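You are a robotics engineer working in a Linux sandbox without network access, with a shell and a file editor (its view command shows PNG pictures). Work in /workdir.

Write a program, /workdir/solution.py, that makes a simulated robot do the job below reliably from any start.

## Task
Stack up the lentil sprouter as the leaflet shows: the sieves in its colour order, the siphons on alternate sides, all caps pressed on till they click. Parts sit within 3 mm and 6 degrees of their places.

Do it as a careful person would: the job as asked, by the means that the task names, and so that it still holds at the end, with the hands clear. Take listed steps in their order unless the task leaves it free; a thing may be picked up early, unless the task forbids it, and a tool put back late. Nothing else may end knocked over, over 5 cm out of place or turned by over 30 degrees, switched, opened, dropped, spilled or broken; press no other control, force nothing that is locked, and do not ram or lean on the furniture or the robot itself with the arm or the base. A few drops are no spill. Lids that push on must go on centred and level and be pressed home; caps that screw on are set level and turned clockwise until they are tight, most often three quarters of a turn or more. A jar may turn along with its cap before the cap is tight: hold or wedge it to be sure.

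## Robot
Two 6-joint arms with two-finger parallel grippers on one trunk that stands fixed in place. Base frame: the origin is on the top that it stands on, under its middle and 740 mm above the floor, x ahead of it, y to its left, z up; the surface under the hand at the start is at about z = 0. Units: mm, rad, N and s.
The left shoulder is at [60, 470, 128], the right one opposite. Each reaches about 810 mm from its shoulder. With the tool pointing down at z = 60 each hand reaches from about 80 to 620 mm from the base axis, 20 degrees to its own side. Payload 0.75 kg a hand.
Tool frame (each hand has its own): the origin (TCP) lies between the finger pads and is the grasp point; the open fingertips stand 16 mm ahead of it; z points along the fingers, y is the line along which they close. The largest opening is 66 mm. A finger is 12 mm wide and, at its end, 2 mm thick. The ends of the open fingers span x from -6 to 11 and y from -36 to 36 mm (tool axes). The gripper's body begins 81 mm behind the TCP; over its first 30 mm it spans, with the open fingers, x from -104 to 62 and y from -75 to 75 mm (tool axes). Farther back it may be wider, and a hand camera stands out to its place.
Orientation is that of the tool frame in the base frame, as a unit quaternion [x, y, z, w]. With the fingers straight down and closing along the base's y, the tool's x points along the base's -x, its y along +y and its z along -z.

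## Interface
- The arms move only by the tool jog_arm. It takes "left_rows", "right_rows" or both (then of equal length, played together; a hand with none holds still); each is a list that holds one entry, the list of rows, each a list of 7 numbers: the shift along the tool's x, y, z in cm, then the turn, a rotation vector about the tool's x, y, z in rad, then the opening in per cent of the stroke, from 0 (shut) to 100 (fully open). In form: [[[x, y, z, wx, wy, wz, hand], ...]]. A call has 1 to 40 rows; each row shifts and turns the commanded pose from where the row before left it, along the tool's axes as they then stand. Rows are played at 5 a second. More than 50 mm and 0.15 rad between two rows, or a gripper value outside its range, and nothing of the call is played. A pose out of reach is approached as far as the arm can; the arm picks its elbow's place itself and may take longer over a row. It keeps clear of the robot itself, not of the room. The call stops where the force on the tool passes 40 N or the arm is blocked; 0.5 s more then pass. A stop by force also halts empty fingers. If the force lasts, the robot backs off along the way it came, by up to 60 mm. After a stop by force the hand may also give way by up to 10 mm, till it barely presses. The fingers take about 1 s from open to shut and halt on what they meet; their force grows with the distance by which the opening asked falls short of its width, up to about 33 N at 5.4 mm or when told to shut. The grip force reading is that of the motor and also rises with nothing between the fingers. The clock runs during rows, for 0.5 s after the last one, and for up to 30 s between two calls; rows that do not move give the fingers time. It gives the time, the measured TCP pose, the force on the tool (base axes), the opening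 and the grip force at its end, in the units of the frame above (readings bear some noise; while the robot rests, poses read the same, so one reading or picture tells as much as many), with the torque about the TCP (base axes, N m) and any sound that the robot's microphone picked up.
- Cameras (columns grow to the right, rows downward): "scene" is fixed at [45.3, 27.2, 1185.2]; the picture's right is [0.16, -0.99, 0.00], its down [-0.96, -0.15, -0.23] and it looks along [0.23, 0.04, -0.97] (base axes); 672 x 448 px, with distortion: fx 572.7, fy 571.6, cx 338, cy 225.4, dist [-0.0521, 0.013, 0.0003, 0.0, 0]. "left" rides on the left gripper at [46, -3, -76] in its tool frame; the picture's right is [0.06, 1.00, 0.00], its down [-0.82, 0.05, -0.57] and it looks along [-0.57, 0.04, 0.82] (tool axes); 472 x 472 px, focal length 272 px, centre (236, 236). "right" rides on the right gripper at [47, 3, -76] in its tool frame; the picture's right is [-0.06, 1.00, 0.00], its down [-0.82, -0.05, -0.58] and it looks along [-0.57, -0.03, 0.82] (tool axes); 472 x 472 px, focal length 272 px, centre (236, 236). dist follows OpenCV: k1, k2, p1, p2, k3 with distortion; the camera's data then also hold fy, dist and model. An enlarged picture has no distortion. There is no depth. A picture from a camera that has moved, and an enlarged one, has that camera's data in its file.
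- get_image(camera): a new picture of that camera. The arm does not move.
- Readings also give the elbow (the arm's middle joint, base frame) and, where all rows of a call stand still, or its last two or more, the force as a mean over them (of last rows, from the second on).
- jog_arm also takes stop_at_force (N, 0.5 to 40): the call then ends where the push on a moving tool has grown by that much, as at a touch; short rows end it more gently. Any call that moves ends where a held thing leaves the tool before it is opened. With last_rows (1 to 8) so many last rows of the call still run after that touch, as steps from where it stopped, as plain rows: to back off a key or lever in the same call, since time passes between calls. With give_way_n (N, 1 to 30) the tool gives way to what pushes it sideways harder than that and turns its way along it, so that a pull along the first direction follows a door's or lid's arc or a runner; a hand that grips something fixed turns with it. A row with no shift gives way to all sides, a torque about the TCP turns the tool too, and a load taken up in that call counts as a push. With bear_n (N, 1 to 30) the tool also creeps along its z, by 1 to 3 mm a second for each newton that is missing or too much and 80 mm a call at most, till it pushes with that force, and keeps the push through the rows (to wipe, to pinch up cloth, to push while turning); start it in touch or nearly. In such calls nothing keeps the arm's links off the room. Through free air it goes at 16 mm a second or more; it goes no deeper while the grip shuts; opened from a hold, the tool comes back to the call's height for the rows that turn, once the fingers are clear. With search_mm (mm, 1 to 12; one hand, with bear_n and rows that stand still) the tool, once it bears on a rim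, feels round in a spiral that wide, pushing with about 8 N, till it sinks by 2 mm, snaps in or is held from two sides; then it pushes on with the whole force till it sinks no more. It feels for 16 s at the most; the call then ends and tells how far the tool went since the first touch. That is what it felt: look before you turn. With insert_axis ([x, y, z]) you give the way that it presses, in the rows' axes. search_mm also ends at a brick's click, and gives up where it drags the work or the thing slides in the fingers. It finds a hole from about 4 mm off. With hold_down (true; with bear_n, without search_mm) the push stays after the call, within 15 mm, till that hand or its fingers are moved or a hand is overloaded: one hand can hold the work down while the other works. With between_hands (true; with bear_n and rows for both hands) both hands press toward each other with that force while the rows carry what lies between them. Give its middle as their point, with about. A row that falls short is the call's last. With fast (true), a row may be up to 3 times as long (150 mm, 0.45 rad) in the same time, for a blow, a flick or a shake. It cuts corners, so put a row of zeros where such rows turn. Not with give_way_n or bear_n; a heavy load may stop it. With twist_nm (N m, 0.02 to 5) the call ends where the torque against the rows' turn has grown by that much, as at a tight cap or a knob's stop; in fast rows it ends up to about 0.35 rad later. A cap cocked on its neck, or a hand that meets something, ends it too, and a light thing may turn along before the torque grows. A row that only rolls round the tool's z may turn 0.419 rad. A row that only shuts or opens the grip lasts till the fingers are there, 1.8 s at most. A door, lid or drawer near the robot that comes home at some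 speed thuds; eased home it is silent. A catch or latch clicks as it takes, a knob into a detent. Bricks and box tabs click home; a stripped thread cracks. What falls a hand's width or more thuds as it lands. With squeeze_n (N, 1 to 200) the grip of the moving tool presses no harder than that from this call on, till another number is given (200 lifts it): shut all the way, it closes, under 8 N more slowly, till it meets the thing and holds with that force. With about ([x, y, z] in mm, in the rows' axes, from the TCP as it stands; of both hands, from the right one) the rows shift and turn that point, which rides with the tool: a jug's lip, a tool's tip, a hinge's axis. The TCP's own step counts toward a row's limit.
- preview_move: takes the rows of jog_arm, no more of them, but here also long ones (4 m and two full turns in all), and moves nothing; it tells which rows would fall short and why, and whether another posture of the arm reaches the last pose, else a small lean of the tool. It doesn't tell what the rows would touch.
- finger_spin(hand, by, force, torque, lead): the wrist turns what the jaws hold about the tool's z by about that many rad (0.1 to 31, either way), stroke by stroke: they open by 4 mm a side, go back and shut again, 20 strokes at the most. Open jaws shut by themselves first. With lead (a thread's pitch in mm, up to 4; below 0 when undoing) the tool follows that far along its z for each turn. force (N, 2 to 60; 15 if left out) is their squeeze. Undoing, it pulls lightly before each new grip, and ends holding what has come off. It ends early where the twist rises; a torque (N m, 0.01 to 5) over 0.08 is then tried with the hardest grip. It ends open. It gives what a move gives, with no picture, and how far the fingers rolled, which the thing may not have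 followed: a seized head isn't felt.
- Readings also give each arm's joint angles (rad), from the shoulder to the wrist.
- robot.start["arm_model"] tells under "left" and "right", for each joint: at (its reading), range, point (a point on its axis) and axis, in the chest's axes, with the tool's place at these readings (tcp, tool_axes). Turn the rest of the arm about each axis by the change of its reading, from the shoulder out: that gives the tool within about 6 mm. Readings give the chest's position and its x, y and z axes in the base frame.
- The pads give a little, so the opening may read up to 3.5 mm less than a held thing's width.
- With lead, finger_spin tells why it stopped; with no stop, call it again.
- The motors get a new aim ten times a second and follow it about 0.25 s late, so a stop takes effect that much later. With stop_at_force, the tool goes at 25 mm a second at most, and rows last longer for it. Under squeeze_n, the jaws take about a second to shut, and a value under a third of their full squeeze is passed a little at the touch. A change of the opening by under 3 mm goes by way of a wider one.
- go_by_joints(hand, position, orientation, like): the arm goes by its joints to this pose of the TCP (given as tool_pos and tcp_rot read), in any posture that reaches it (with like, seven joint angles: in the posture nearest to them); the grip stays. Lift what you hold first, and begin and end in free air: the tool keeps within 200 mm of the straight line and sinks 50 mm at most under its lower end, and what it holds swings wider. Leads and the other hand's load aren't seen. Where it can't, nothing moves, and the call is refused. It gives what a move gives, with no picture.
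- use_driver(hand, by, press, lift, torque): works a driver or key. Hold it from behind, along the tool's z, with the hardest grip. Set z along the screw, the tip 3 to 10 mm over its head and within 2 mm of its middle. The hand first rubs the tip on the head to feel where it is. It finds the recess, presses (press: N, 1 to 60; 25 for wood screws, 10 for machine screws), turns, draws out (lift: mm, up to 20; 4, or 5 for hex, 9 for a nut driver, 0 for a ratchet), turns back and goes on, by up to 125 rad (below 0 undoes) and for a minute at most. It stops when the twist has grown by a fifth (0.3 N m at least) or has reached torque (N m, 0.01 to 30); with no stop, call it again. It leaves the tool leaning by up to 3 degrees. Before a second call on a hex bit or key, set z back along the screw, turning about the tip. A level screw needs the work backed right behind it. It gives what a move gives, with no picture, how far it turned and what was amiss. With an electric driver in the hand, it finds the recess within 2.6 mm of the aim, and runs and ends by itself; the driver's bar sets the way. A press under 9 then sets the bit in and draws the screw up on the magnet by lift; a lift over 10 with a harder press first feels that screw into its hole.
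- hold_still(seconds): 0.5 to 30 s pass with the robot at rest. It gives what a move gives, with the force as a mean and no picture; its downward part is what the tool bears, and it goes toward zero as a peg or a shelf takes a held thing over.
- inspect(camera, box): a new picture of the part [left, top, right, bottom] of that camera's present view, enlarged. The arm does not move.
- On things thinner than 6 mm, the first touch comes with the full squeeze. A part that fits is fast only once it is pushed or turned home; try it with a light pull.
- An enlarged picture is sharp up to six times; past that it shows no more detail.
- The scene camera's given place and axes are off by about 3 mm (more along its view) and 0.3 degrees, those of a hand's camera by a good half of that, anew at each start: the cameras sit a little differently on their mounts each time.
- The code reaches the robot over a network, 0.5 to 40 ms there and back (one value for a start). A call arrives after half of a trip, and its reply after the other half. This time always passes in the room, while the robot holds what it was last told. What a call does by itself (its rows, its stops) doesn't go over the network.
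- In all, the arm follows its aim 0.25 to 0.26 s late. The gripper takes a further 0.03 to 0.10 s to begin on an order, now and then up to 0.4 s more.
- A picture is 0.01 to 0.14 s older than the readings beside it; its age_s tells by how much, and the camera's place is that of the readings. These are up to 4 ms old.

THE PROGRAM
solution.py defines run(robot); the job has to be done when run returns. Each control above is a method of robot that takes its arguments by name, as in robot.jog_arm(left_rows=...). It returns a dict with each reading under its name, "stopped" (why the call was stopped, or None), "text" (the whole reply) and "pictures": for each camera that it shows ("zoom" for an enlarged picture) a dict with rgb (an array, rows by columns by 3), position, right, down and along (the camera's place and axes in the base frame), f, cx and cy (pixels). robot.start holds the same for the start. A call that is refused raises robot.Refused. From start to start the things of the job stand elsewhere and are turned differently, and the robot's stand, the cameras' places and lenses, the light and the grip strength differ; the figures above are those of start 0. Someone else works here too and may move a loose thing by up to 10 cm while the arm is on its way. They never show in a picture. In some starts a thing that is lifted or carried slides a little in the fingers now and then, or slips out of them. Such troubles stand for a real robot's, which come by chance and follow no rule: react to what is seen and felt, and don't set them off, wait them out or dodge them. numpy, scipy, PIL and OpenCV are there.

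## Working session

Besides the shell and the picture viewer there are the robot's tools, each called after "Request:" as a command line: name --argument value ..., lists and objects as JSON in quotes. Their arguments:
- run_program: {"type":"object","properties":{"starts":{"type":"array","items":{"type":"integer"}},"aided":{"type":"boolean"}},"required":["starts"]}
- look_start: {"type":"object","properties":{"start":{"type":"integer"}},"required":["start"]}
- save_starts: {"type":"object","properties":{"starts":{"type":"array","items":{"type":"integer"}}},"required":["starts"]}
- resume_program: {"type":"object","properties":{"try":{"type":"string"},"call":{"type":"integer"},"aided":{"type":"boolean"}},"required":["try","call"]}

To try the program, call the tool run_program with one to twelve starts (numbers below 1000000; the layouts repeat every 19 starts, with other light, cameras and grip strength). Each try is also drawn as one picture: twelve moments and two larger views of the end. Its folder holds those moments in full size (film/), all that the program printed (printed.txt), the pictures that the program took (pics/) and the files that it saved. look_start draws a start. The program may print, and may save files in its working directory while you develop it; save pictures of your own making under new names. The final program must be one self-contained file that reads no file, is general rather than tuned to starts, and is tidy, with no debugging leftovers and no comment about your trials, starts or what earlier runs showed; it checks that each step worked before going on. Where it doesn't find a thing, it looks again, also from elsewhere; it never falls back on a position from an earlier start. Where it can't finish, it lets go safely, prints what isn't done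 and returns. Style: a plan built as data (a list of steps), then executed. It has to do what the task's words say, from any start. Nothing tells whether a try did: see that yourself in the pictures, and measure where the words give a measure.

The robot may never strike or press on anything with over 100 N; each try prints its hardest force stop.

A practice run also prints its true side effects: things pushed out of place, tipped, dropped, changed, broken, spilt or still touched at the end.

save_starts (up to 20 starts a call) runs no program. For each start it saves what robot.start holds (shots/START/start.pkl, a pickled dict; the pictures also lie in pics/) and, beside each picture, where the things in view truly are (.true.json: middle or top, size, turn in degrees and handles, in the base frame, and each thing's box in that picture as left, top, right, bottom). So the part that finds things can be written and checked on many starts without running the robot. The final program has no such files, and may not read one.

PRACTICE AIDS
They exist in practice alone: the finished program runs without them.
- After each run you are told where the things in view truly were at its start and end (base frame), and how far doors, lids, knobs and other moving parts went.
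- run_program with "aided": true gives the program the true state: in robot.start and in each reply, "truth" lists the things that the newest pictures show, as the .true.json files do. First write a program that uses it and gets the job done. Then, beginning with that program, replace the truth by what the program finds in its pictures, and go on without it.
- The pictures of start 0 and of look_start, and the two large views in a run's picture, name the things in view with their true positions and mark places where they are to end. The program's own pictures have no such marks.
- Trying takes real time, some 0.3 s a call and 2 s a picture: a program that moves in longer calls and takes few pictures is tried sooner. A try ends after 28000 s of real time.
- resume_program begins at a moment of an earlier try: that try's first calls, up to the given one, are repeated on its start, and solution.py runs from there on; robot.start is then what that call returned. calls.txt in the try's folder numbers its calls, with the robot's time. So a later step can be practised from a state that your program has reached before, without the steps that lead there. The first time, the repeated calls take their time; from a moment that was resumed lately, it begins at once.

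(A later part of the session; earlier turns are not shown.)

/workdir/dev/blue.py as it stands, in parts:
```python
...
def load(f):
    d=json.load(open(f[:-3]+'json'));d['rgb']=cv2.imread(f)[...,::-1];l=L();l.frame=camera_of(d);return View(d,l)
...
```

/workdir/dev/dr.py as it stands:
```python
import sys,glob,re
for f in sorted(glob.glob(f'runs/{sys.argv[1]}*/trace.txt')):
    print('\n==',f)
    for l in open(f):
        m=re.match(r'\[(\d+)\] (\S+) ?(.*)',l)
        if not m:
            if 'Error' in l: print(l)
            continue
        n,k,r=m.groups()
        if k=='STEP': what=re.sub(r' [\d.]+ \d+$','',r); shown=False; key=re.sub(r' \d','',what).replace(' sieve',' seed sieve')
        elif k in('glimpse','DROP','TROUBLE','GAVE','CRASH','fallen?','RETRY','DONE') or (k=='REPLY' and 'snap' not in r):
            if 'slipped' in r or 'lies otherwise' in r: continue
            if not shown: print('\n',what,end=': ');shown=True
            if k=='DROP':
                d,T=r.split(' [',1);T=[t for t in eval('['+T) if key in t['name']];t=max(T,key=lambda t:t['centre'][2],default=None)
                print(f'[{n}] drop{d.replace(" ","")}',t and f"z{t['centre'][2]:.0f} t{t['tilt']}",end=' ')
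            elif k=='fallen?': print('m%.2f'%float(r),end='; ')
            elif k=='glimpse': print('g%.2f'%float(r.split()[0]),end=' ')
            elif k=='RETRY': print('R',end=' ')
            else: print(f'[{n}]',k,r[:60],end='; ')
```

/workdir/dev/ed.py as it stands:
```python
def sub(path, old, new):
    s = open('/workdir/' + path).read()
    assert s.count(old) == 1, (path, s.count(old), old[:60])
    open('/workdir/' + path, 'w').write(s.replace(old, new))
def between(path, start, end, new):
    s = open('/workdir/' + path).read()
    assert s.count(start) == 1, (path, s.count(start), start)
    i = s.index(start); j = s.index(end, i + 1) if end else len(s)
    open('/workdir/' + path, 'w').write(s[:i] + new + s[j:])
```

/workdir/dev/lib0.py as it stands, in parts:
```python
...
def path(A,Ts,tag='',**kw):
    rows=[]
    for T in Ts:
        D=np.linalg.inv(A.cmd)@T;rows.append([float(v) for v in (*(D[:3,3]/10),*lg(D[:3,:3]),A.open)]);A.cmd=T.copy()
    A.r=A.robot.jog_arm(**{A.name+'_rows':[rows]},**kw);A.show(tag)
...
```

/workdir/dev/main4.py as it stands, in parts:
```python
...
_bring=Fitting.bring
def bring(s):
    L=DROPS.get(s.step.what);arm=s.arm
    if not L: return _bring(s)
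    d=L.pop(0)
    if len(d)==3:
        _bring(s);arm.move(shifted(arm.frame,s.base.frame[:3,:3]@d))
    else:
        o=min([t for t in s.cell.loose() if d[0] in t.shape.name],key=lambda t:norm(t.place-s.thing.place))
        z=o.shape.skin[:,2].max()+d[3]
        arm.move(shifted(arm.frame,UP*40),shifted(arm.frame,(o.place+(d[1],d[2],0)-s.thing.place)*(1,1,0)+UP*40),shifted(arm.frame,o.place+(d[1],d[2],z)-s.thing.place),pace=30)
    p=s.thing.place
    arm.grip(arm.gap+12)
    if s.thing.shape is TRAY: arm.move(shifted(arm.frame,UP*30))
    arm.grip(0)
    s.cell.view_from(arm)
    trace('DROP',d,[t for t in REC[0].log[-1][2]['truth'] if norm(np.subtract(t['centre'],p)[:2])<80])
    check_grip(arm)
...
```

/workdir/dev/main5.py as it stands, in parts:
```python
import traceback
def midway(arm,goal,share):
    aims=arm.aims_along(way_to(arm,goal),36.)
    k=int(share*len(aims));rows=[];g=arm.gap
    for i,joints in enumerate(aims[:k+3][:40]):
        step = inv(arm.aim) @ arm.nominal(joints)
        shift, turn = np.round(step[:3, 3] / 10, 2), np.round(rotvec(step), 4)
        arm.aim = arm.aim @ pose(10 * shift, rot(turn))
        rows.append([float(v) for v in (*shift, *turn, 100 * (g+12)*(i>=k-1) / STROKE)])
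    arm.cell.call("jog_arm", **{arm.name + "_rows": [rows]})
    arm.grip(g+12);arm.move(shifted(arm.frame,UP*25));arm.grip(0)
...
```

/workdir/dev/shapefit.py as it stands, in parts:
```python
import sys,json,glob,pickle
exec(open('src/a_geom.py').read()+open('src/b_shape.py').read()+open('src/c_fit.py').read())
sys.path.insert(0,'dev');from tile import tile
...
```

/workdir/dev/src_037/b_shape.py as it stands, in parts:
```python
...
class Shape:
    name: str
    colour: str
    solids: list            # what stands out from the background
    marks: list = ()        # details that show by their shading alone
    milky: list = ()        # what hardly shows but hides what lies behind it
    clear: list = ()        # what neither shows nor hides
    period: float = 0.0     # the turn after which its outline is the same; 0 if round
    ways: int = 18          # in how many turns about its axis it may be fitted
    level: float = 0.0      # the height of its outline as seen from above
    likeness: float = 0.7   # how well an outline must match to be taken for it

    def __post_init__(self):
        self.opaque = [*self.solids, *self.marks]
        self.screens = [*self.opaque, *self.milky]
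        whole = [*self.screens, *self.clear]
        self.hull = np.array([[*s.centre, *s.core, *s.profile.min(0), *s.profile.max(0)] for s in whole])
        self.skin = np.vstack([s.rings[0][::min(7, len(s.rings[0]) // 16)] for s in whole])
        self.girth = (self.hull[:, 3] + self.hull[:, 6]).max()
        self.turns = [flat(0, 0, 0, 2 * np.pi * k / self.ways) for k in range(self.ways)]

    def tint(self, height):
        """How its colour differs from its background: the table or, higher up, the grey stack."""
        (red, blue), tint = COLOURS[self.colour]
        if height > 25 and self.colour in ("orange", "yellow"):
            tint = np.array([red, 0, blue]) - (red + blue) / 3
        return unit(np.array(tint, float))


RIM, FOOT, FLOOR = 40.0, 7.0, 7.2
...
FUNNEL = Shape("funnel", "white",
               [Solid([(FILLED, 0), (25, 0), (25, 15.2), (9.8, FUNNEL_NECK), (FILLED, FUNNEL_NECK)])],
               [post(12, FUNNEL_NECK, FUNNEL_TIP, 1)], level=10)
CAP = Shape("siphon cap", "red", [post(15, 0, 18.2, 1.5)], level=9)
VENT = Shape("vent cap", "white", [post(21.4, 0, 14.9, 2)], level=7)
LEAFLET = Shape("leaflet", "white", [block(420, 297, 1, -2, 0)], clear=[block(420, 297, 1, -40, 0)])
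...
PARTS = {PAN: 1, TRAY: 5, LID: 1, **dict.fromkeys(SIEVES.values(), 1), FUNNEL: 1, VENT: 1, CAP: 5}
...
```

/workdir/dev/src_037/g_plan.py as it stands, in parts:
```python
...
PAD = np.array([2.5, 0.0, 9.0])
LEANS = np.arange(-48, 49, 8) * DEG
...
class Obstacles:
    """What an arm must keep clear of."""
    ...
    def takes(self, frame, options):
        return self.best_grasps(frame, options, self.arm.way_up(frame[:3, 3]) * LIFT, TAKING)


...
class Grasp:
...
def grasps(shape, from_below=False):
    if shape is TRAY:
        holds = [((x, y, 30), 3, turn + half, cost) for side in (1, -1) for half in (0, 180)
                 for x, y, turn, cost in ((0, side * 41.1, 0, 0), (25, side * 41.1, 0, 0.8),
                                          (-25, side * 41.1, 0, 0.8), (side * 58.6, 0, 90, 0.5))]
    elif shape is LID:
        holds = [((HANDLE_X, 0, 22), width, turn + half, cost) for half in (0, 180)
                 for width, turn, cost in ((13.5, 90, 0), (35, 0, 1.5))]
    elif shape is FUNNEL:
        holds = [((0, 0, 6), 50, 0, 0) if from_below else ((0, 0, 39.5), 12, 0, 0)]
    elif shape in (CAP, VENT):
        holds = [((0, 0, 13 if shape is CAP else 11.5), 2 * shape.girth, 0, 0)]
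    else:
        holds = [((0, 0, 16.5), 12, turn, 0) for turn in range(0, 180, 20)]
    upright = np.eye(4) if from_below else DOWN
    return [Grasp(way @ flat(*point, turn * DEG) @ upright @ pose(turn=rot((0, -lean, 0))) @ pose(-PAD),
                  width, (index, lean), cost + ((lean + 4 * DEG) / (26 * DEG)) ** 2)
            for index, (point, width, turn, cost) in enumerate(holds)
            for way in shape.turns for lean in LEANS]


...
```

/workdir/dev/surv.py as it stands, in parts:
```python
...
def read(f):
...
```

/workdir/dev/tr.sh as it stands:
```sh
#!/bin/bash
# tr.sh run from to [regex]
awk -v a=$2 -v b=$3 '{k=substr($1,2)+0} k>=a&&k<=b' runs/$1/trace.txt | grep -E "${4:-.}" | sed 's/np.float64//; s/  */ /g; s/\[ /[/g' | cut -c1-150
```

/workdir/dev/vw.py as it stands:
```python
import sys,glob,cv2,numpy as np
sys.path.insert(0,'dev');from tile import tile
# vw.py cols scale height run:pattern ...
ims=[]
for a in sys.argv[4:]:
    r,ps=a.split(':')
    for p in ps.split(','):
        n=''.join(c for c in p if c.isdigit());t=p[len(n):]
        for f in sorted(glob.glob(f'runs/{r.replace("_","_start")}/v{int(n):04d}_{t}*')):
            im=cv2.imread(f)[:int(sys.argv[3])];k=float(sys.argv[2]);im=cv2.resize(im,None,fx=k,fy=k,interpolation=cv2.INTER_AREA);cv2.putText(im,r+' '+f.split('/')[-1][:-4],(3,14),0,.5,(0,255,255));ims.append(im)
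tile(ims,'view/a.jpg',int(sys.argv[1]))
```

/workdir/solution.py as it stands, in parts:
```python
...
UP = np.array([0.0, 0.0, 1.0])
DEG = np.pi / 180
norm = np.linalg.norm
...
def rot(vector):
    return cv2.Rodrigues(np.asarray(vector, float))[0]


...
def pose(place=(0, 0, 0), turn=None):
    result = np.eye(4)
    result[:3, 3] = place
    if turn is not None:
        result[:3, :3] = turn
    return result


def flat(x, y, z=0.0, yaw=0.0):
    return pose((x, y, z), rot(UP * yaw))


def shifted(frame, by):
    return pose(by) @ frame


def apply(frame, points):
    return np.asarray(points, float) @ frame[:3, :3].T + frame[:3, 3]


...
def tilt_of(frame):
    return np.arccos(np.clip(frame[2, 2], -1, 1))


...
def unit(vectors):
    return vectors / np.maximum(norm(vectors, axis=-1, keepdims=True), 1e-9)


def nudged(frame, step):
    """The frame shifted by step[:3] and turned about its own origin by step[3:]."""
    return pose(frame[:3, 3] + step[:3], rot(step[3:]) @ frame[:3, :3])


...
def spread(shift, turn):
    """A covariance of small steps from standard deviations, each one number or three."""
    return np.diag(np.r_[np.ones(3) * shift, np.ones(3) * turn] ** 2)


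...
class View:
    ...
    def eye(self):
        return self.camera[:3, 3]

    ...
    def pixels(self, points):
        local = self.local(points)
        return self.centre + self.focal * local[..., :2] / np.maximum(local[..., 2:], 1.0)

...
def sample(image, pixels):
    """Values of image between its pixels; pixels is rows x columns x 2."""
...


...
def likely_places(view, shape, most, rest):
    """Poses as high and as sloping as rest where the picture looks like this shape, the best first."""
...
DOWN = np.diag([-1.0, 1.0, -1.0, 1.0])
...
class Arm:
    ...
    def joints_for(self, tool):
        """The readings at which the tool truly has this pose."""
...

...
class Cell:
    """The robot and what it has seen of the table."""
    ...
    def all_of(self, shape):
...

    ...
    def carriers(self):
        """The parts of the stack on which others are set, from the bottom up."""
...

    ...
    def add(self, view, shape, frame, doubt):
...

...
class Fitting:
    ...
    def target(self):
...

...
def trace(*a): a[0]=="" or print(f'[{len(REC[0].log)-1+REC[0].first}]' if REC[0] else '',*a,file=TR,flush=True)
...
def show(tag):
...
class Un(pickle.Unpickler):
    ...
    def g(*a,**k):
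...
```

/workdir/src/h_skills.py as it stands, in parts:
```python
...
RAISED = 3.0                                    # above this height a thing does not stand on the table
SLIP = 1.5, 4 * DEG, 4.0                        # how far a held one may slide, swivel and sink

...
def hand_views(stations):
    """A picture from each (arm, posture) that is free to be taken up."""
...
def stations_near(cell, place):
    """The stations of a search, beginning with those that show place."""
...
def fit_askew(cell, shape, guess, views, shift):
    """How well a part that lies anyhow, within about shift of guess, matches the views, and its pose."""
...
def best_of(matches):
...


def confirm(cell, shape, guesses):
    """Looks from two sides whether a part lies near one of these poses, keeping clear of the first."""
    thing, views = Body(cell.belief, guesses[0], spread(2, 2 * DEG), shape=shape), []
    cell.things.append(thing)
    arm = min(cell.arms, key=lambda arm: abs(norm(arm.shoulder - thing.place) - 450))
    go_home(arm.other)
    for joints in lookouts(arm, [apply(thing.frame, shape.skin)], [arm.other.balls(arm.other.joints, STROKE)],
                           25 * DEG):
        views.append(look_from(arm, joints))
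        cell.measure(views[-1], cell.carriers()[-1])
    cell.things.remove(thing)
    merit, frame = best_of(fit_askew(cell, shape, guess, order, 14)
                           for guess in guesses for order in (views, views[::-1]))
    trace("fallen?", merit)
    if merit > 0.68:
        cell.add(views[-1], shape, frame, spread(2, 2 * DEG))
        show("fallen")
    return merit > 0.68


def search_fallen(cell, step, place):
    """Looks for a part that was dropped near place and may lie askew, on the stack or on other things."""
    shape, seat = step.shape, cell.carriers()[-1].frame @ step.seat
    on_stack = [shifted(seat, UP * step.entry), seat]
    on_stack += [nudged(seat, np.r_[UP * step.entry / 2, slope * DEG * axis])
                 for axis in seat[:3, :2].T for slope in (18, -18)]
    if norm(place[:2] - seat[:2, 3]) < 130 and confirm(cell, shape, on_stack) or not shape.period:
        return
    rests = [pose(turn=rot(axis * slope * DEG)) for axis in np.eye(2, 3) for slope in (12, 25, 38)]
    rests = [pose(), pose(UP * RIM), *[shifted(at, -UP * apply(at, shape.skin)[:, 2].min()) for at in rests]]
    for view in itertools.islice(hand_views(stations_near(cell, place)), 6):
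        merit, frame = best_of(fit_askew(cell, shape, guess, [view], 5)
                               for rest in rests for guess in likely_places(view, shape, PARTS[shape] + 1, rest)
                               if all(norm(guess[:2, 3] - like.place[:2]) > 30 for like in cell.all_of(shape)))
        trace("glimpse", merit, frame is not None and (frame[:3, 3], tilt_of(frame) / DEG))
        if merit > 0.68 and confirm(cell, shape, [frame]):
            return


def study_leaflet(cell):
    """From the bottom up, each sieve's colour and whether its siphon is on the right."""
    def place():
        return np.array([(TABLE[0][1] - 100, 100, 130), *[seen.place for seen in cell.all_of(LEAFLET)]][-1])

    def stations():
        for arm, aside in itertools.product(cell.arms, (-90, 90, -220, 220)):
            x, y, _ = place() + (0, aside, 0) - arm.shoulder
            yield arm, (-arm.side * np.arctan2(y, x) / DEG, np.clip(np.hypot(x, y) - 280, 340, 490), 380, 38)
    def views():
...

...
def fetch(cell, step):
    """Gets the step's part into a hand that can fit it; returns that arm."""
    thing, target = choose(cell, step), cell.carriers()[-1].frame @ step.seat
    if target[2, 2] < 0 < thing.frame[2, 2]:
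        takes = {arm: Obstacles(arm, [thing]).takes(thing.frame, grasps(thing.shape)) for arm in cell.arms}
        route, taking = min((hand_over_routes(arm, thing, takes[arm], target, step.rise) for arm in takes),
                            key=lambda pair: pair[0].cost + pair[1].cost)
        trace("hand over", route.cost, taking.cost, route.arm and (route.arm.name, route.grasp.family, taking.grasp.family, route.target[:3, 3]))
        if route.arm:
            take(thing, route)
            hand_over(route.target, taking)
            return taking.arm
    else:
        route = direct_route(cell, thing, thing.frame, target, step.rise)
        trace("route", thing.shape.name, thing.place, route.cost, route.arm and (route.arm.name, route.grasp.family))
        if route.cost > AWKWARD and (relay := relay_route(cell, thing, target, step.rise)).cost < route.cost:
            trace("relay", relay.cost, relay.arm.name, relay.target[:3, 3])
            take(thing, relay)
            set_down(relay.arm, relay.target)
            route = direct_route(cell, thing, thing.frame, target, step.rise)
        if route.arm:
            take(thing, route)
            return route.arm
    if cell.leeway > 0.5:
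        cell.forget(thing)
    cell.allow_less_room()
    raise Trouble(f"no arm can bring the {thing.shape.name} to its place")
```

View /workdir/view/a.jpg

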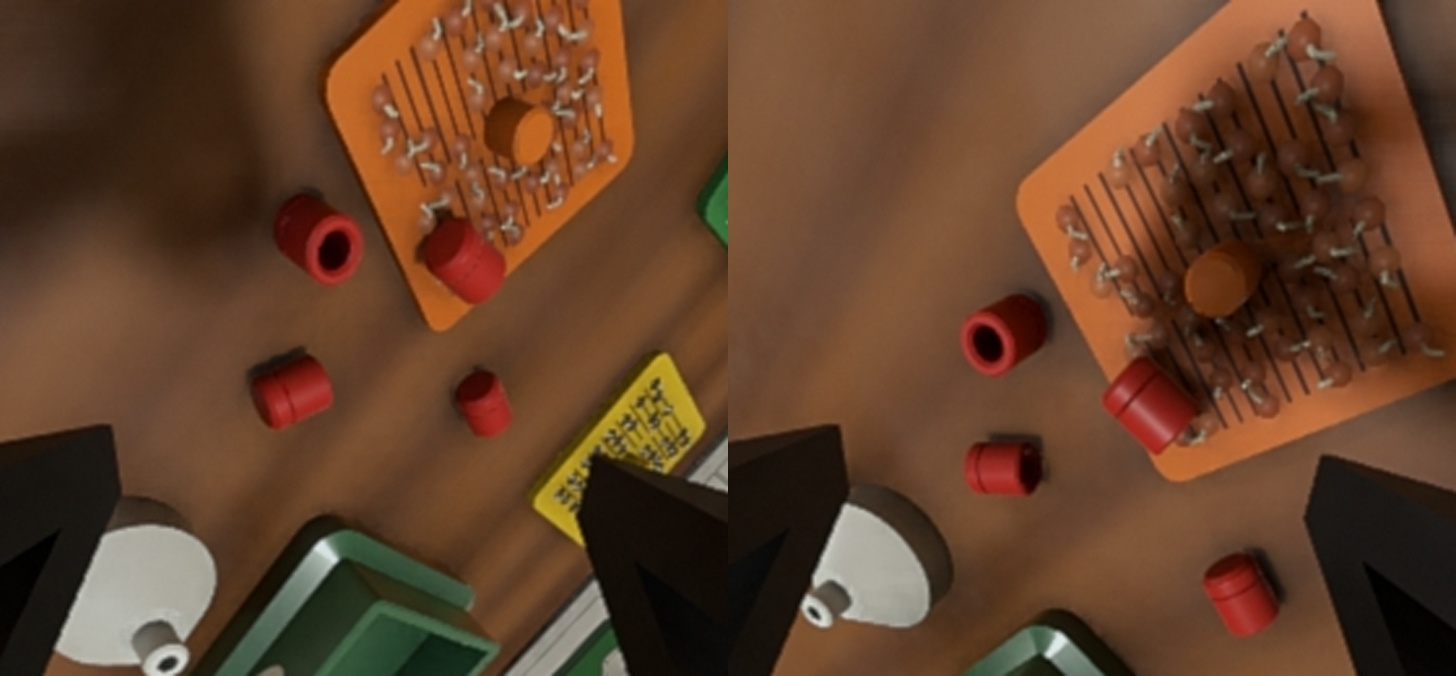

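```bash
cd /workdir && rm -rf dev/src_047 && cp -r src dev/src_047 && python3 - <<'E'
import sys; sys.path.insert(0,'dev')
from ed import *
between('src/h_skills.py','def search_fallen(cell, step, place):','def study_leaflet(cell):','''def resting(shape, tilt):
    """The pose of a part that touches the table so tilted, with its outline over the origin."""
    frame = pose(turn=rot(tilt)) @ pose(-UP * shape.level)
    return shifted(frame, -UP * apply(frame, shape.skin)[:, 2].min())


def search_fallen(cell, step, place):
    """Looks for a part that was dropped near place and may lie askew, on the stack or elsewhere."""
    shape, seat = step.shape, cell.carriers()[-1].frame @ step.seat
    on_stack = [shifted(seat, UP * step.entry), seat]
    on_stack += [nudged(seat, np.r_[UP * step.entry / 2, slope * DEG * axis])
                 for axis in seat[:3, :2].T for slope in (18, -18)]
    if norm(place[:2] - seat[:2, 3]) < 130 and confirm(cell, shape, on_stack):
        return
    rests = [pose(), pose(UP * (RIM if shape.period else FLOOR))]
    rests += [resting(shape, axis * slope * DEG)
              for axis in np.eye(2 if shape.period else 1, 3) for slope in shape.slopes]
    for view in itertools.islice(hand_views(stations_near(cell, place)), 12):
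        guesses = [guess for rest in rests for guess in likely_places(view, shape, PARTS[shape] + 1, rest)
                   if all(norm(guess[:2, 3] - like.place[:2]) > 25 for like in cell.all_of(shape))]
        merit, frame = best_of(fit_askew(cell, shape, guess, [view], 5) for guess in guesses)
        trace("glimpse", merit, frame is not None and (frame[:3, 3], tilt_of(frame) / DEG))
        if merit > LIKELY:
            alike = [flat(*apply(frame, UP * shape.level)[:2], 0, yaw * DEG) @ rest
                     for rest in rests if not shape.period
                     for yaw in range(0, 360, 45 if tilt_of(rest) else 360)]
            if confirm(cell, shape, [frame, *alike]):
                return


''')
sub('src/h_skills.py','''    if merit > 0.68:
        cell.add(views[-1], shape, frame, spread(2, 2 * DEG))
        show("fallen")
    return merit > 0.68
''','''    if merit > LIKELY:
        cell.add(views[-1], shape, by_its_bore(shape, frame, views) if shape in (CAP, VENT) else frame,
                 spread(2, 2 * DEG))
        show("fallen")
    return merit > LIKELY
''')
sub('src/h_skills.py','''def confirm(cell, shape, guesses):''','''def by_its_bore(shape, frame, views):
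    """A cap's outline fits it either way round, but its lower end is dark in the middle."""
    ends = [frame, frame @ pose(UP * shape.skin[:, 2].max()) @ DOWN]
    view = max(views, key=lambda view: abs(unit(view.eye - frame[:3, 3]) @ frame[:3, 2]))
    near, far = sorted(ends, key=lambda end: norm(view.eye - end[:3, 3]))
    rings = np.multiply.outer((1.5, shape.girth - 2), [turn[:3, 0] for turn in shape.turns])
    middle, edge = np.median(sample(view.rgb, view.pixels(apply(near, rings))).sum(2), axis=1)
    trace("bore", middle / edge, unit(view.eye - frame[:3, 3]) @ frame[:3, 2], tilt_of(frame) / DEG)
    return near if middle < 0.75 * edge else far


def confirm(cell, shape, guesses):''')
sub('src/h_skills.py','''SLIP = 1.5''','''LIKELY = 0.68                                   # how well a fallen part must match to count as found
SLIP = 1.5''')
sub('src/b_shape.py','''    likeness: float = 0.7   # how well an outline must match to be taken for it
''','''    likeness: float = 0.7   # how well an outline must match to be taken for it
    slopes: tuple = (12, 25, 38)    # the degrees by which it may lie tilted after a fall
''')
sub('src/b_shape.py','''FUNNEL_TIP, 1)], level=10)''','''FUNNEL_TIP, 1)], level=10, slopes=(90, 127))''')
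sub('src/b_shape.py','''1.5)], level=9)''','''1.5)], level=9, slopes=(90,))''')
sub('src/b_shape.py','''2)], level=7)''','''2)], level=7, slopes=(90,))''')
sub('src/g_plan.py','''    return [Grasp(way @ flat(*point, turn * DEG) @ upright @ pose(turn=rot((0, -lean, 0))) @ pose(-PAD),
                  width,''','''    # At its widest lean a hand can take a cap that lies on its side, though only with the very tips.
    tips = dict.fromkeys(LEANS[[0, -1]], PAD + 4.5 * UP) if shape is CAP else {}
    return [Grasp(way @ flat(*point, turn * DEG) @ upright @ pose(turn=rot((0, -lean, 0)))
                  @ pose(-tips.get(lean, PAD)),
                  width,''')
sub('src/h_skills.py','''    if target[2, 2] < 0 < thing.frame[2, 2]:''','''    if target[2, 2] < 0 and tilt_of(thing.frame) < 1:''')
s=open('/workdir/dev/main4.py').read()
m=open('/workdir/dev/main5.py').read();m=m[m.index('def midway'):m.index('def run')]
s=s.replace('def bring(s):',m+'def bring(s):').replace('''    if len(d)==3:
''','''    if len(d)==1:
        midway(arm,arm.joints_for(shifted(arm.frame,(0,-60*arm.side,d[0]))),.6)
    elif len(d)==3:
''').replace("[:2])<80])","[:2])<130 and (t['tilt'] or 'cap' not in t['name'])])")
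open('/workdir/dev/main4.py','w').write(s)
E
sed -i "s/k in('glimpse',/k in('bore','relay','glimpse',/" dev/dr.py
cat > dev/drops.txt <<'E'
LAST=9
DROPS={'siphon cap 1':[(80,)],'siphon cap 2':[(100,)],'siphon cap 3':[(70,)]}
E
bash dev/mk.sh dev/main4.py; python3 - <<'E'
# how often can a lying cap be taken at all
import sys;sys.path.insert(0,'.');sys.path.insert(0,'dev')
from solution import *
import pickle,glob
class R: pass
r=R();r.start=pickle.load(open(sorted(glob.glob('shots/*/start.pkl'))[0],'rb'));cell=Cell(r)
for shape,sl,fb in ((CAP,90,False),(VENT,90,False),(FUNNEL,90,True),(FUNNEL,127,True)):
  for x,y in ((200,0),(300,160),(480,250),(250,400)):
    print(shape.name,sl,x,y,[round(min([c+g.cost for a in cell.arms for c,g in Obstacles(a).takes(flat(x,y,0,k*45*DEG)@resting(shape,(sl*DEG,0,0)),grasps(shape,fb)).values()],default=99)) for k in range(8)])
E
```

```text
siphon cap 90 200 0 [99, 99, 99, 99, 99, 99, 99, 99]
siphon cap 90 300 160 [99, 99, 99, 99, 99, 99, 99, 99]
siphon cap 90 480 250 [99, 99, 99, 99, 99, 99, 99, 99]
siphon cap 90 250 400 [99, 99, 99, 99, 99, 99, 99, 99]
vent cap 90 200 0 [99, 99, 99, 99, 99, 99, 99, 99]
vent cap 90 300 160 [99, 99, 99, 99, 99, 99, 99, 99]
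vent cap 90 480 250 [99, 99, 99, 99, 99, 99, 99, 99]
vent cap 90 250 400 [99, 99, 99, 99, 99, 99, 99, 99]
funnel 90 200 0 [2, 3, 99, 3, 2, 2, 2, 2]
funnel 90 300 160 [2, 4, 2, 2, 2, 6, 3, 2]
funnel 90 480 250 [2, 2, 2, 2, 3, 99, 99, 2]
funnel 90 250 400 [5, 99, 99, 5, 2, 4, 4, 2]
funnel 127 200 0 [1, 1, 1, 1, 1, 0, 1, 0]
funnel 127 300 160 [1, 2, 1, 0, 1, 2, 1, 0]
funnel 127 480 250 [0, 1, 1, 0, 1, 3, 3, 1]
funnel 127 250 400 [2, 4, 5, 2, 1, 1, 1, 1]
```

```bash
cd /workdir && python3 - <<'E'
import sys; sys.path.insert(0,'dev')
from ed import *
sub('src/h_skills.py','''for axis in np.eye(2 if shape.period else 1, 3) for slope''','''for axis in np.eye(3)[0 if shape.period else 1:2] for slope''')
E
bash dev/mk.sh dev/main4.py; cat > dev/ly.py <<'E'
import sys;sys.path.insert(0,'.');sys.path.insert(0,'dev')
from solution import *
import pickle,glob
class R: pass
r=R();r.start=pickle.load(open(sorted(glob.glob('shots/*/start.pkl'))[0],'rb'));cell=Cell(r)
for shape,sl,fb in ((CAP,90,False),(VENT,90,False)):
  for x,y in ((200,0),(300,160),(480,250),(250,400)):
    print(shape.name,sl,x,y,[round(min([c+g.cost for a in cell.arms for c,g in Obstacles(a).takes(flat(x,y,0,k*45*DEG)@resting(shape,(0,sl*DEG,0)),grasps(shape,fb)).values()],default=99)) for k in range(8)])
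E
python3 dev/ly.py
```

```text
siphon cap 90 200 0 [5, 5, 7, 5, 99, 5, 7, 5]
siphon cap 90 300 160 [5, 5, 5, 99, 5, 5, 5, 8]
siphon cap 90 480 250 [99, 5, 5, 7, 5, 5, 6, 99]
siphon cap 90 250 400 [6, 6, 7, 99, 99, 8, 6, 6]
vent cap 90 200 0 [4, 3, 4, 3, 99, 3, 4, 3]
vent cap 90 300 160 [4, 3, 4, 99, 3, 3, 3, 7]
vent cap 90 480 250 [99, 4, 3, 4, 3, 3, 5, 99]
vent cap 90 250 400 [6, 5, 7, 99, 99, 8, 5, 6]
```

Request:
run_program --starts '[300,316,319,335]' --aided true

```text
start 300: the program ran to its end; ended at 788 s after 364 calls; force stops 0; side effects: none; picture: runs/049_start300/film.png
truly, at the start (base frame, mm): 
truly, at the end (base frame, mm):

start 316: the program ran to its end; ended at 939 s after 389 calls; force stops 0; side effects: none; picture: runs/049_start316/film.png
truly, at the start (base frame, mm): 
truly, at the end (base frame, mm):

start 319: the program ran to its end; ended at 563 s after 194 calls; force stops 0; side effects: none; picture: runs/049_start319/film.png
truly, at the start (base frame, mm): 
truly, at the end (base frame, mm):

start 335: the program ran to its end; ended at 726 s after 359 calls; force stops 0; side effects: none; picture: runs/049_start335/film.png
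truly, at the start (base frame, mm): 
truly, at the end (base frame, mm):
```

```bash
cd /workdir; python3 dev/dr.py 049 | sed 's/\(\.[0-9][0-9]\)[0-9]*/\1/g'
```

```text
== runs/049_start300/trace.txt

 siphon cap 1: [93] REPLY thud None; [99] drop(80,) None g0.84 m0.99; [107] bore 0.88 0.29 89.07; [107] TROUBLE no arm can bring the siphon cap to its place; [107] relay 11.33 left [140.   0.   0.]; 
 siphon cap 2: [206] REPLY thud None; [212] drop(100,) None g0.34 g0.29 g1.00 m1.00; [224] bore 1.07 0.92 1.36; 
 siphon cap 3: [307] TROUBLE the siphon cap is not where it was seen; g0.37 g1.00 m1.00; [318] bore 1.06 0.91 0.46; [332] drop(70,) None g0.36 g0.92 m1.00; [340] bore 1.05 0.92 0.54; [361] DONE ; 
== runs/049_start316/trace.txt

 siphon cap 1: [130] REPLY thud None; [136] drop(80,) None g1.00 m0.98; [143] bore 1.06 0.92 0.77; 
 siphon cap 2: [228] REPLY thud None; [234] drop(100,) None g1.00 m1.00; [240] bore 0.97 0.92 1.01; 
 siphon cap 3: [334] drop(70,) None g1.00 m1.00; [340] bore 0.26 0.92 0.98; [340] TROUBLE no arm can bring the siphon cap to its place; [340] TROUBLE no arm can bring the siphon cap to its place; [340] TROUBLE no arm can bring the siphon cap to its place; g0.99 m1.00; [346] bore 0.24 0.92 1.28; [346] TROUBLE no arm can bring the siphon cap to its place; g1.00 m1.00; [352] bore 0.23 0.92 1.37; [352] TROUBLE no arm can bring the siphon cap to its place; g1.00 m0.99; [358] bore 0.26 0.92 1.12; [358] TROUBLE no arm can bring the siphon cap to its place; g1.00 m0.99; [364] bore 0.26 0.92 1.61; [364] TROUBLE no arm can bring the siphon cap to its place; g1.00 m1.00; [370] bore 0.25 0.92 1.35; [370] TROUBLE no arm can bring the siphon cap to its place; g0.99 m1.00; [376] bore 0.27 0.92 0.73; [376] TROUBLE no arm can bring the siphon cap to its place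; g0.99 m1.00; [382] bore 0.27 0.92 0.66; [382] TROUBLE no arm can bring the siphon cap to its place; g1.00 m1.00; [388] bore 0.26 0.91 0.10; [388] TROUBLE no arm can bring the siphon cap to its place; [388] GAVE UP no arm can bring the siphon cap to its place; 
== runs/049_start319/trace.txt

 siphon cap 1: [137] drop(80,) None g0.99 m0.99; [145] bore 0.64 0.43 89.84; [145] TROUBLE no arm can bring the siphon cap to its place; [145] TROUBLE no arm can bring the siphon cap to its place; [145] TROUBLE no arm can bring the siphon cap to its place; g0.99 m0.99; [151] bore 0.57 0.44 88.86; [151] TROUBLE no arm can bring the siphon cap to its place; g0.94 m0.99; [157] bore 0.71 0.38 91.21; [157] TROUBLE no arm can bring the siphon cap to its place; g0.96 m0.99; [163] bore 0.64 0.42 89.68; [163] TROUBLE no arm can bring the siphon cap to its place; g0.97 m0.97; [169] bore 0.61 0.42 89.34; [169] TROUBLE no arm can bring the siphon cap to its place; g0.99 m0.99; [175] bore 0.62 0.43 88.90; [175] TROUBLE no arm can bring the siphon cap to its place; g0.98 m0.98; [181] bore 0.66 0.41 89.73; [181] TROUBLE no arm can bring the siphon cap to its place; g0.98 m0.99; [187] bore 0.65 0.40 90.35; [187] TROUBLE no arm can bring the siphon cap to its place; g0.99 m0.99; [193] bore 0.64 0.42 89.52; [193] TROUBLE no arm can bring the siphon cap to its place; [193] GAVE UP no arm can bring the siphon cap to its place; 
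== runs/049_start335/trace.txt

 siphon cap 1: [126] REPLY thud None; [132] drop(80,) None g0.93 m0.99; [139] bore 1.02 0.91 0.37; 
 siphon cap 2: [222] REPLY thud None; [228] drop(100,) None g1.00 m1.00; [234] bore 1.01 0.92 0.83; 
 siphon cap 3: [329] drop(70,) None g0.89 m1.00; [335] bore 1.11 0.92 0.80; [356] DONE ; 
```

```bash
cd /workdir && python3 dev/vw.py 3 0.5 944 049_319:145 049_300:107,109,111,117,122; grep "^\[145\]" runs/049_start319/trace.txt | grep -v verdict | cut -c1-150;  bash dev/tr.sh 049_start300 107 145 | grep -v verdict | sed 's/np.float64//g; s/\(\.[0-9][0-9]\)[0-9]*/\1/g' | cut -c1-130 | head -24
```

```text
[145] fallen? 0.9902430341689912
[145] bore 0.6402692 0.43317311407978465 89.84256645842741
[145] add siphon cap [284.86 197.52   6.59]
[145] fallen H sipho 0.96/1.00
[145] route siphon cap [285.07 197.44   6.67] inf None
[145] TROUBLE no arm can bring the siphon cap to its place
[145] route siphon cap [285.07 197.44   6.67] inf None
[145] TROUBLE no arm can bring the siphon cap to its place
[145] route siphon cap [285.07 197.44   6.67] inf None
[145] forget siphon cap [285.07 197.44   6.67]
[145] TROUBLE no arm can bring the siphon cap to its place
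[107] fallen? 0.99
[107] bore 0.88 0.29 89.07
[107] add siphon cap [276.1 153.37 6.06]
[107] fallen H sipho 0.97/1.00
[107] route siphon cap [276.23 153.47 6.01] inf None
[107] TROUBLE no arm can bring the siphon cap to its place
[107] route siphon cap [276.23 153.47 6.01] 16.68 ('left', (0, (0.83)))
[107] relay 11.33 left [140. 0. 0.]
[109] take H sipho 1.00/1.00
[111] take H sipho 1.00/1.00
[112] settle [-0.53 0.19 -0.33]
[113] gap 13.9
[116] own H sipho 1.00/0.46
[118] settle [-0.74 0.99 -2.83]
[119] settle [-0.71 1.63 -3.03]
[123] take H sipho 0.95/1.00
[125] take H sipho 0.99/1.00
[126] settle [-0.09 0.48 0.14]
[127] gap 13.7
[129] lookouts [(-30, (4.0)), (60, (3.9))]
[131] base H tray 0.97/1.00
[133] own H sipho 0.91/0.35
[134] look H tray 0.83/0.93 sipho 0.73/0.76
[134] misfit [1.57 0.33 37.41 -0.01 -0.12 0.03] 37.4 
```

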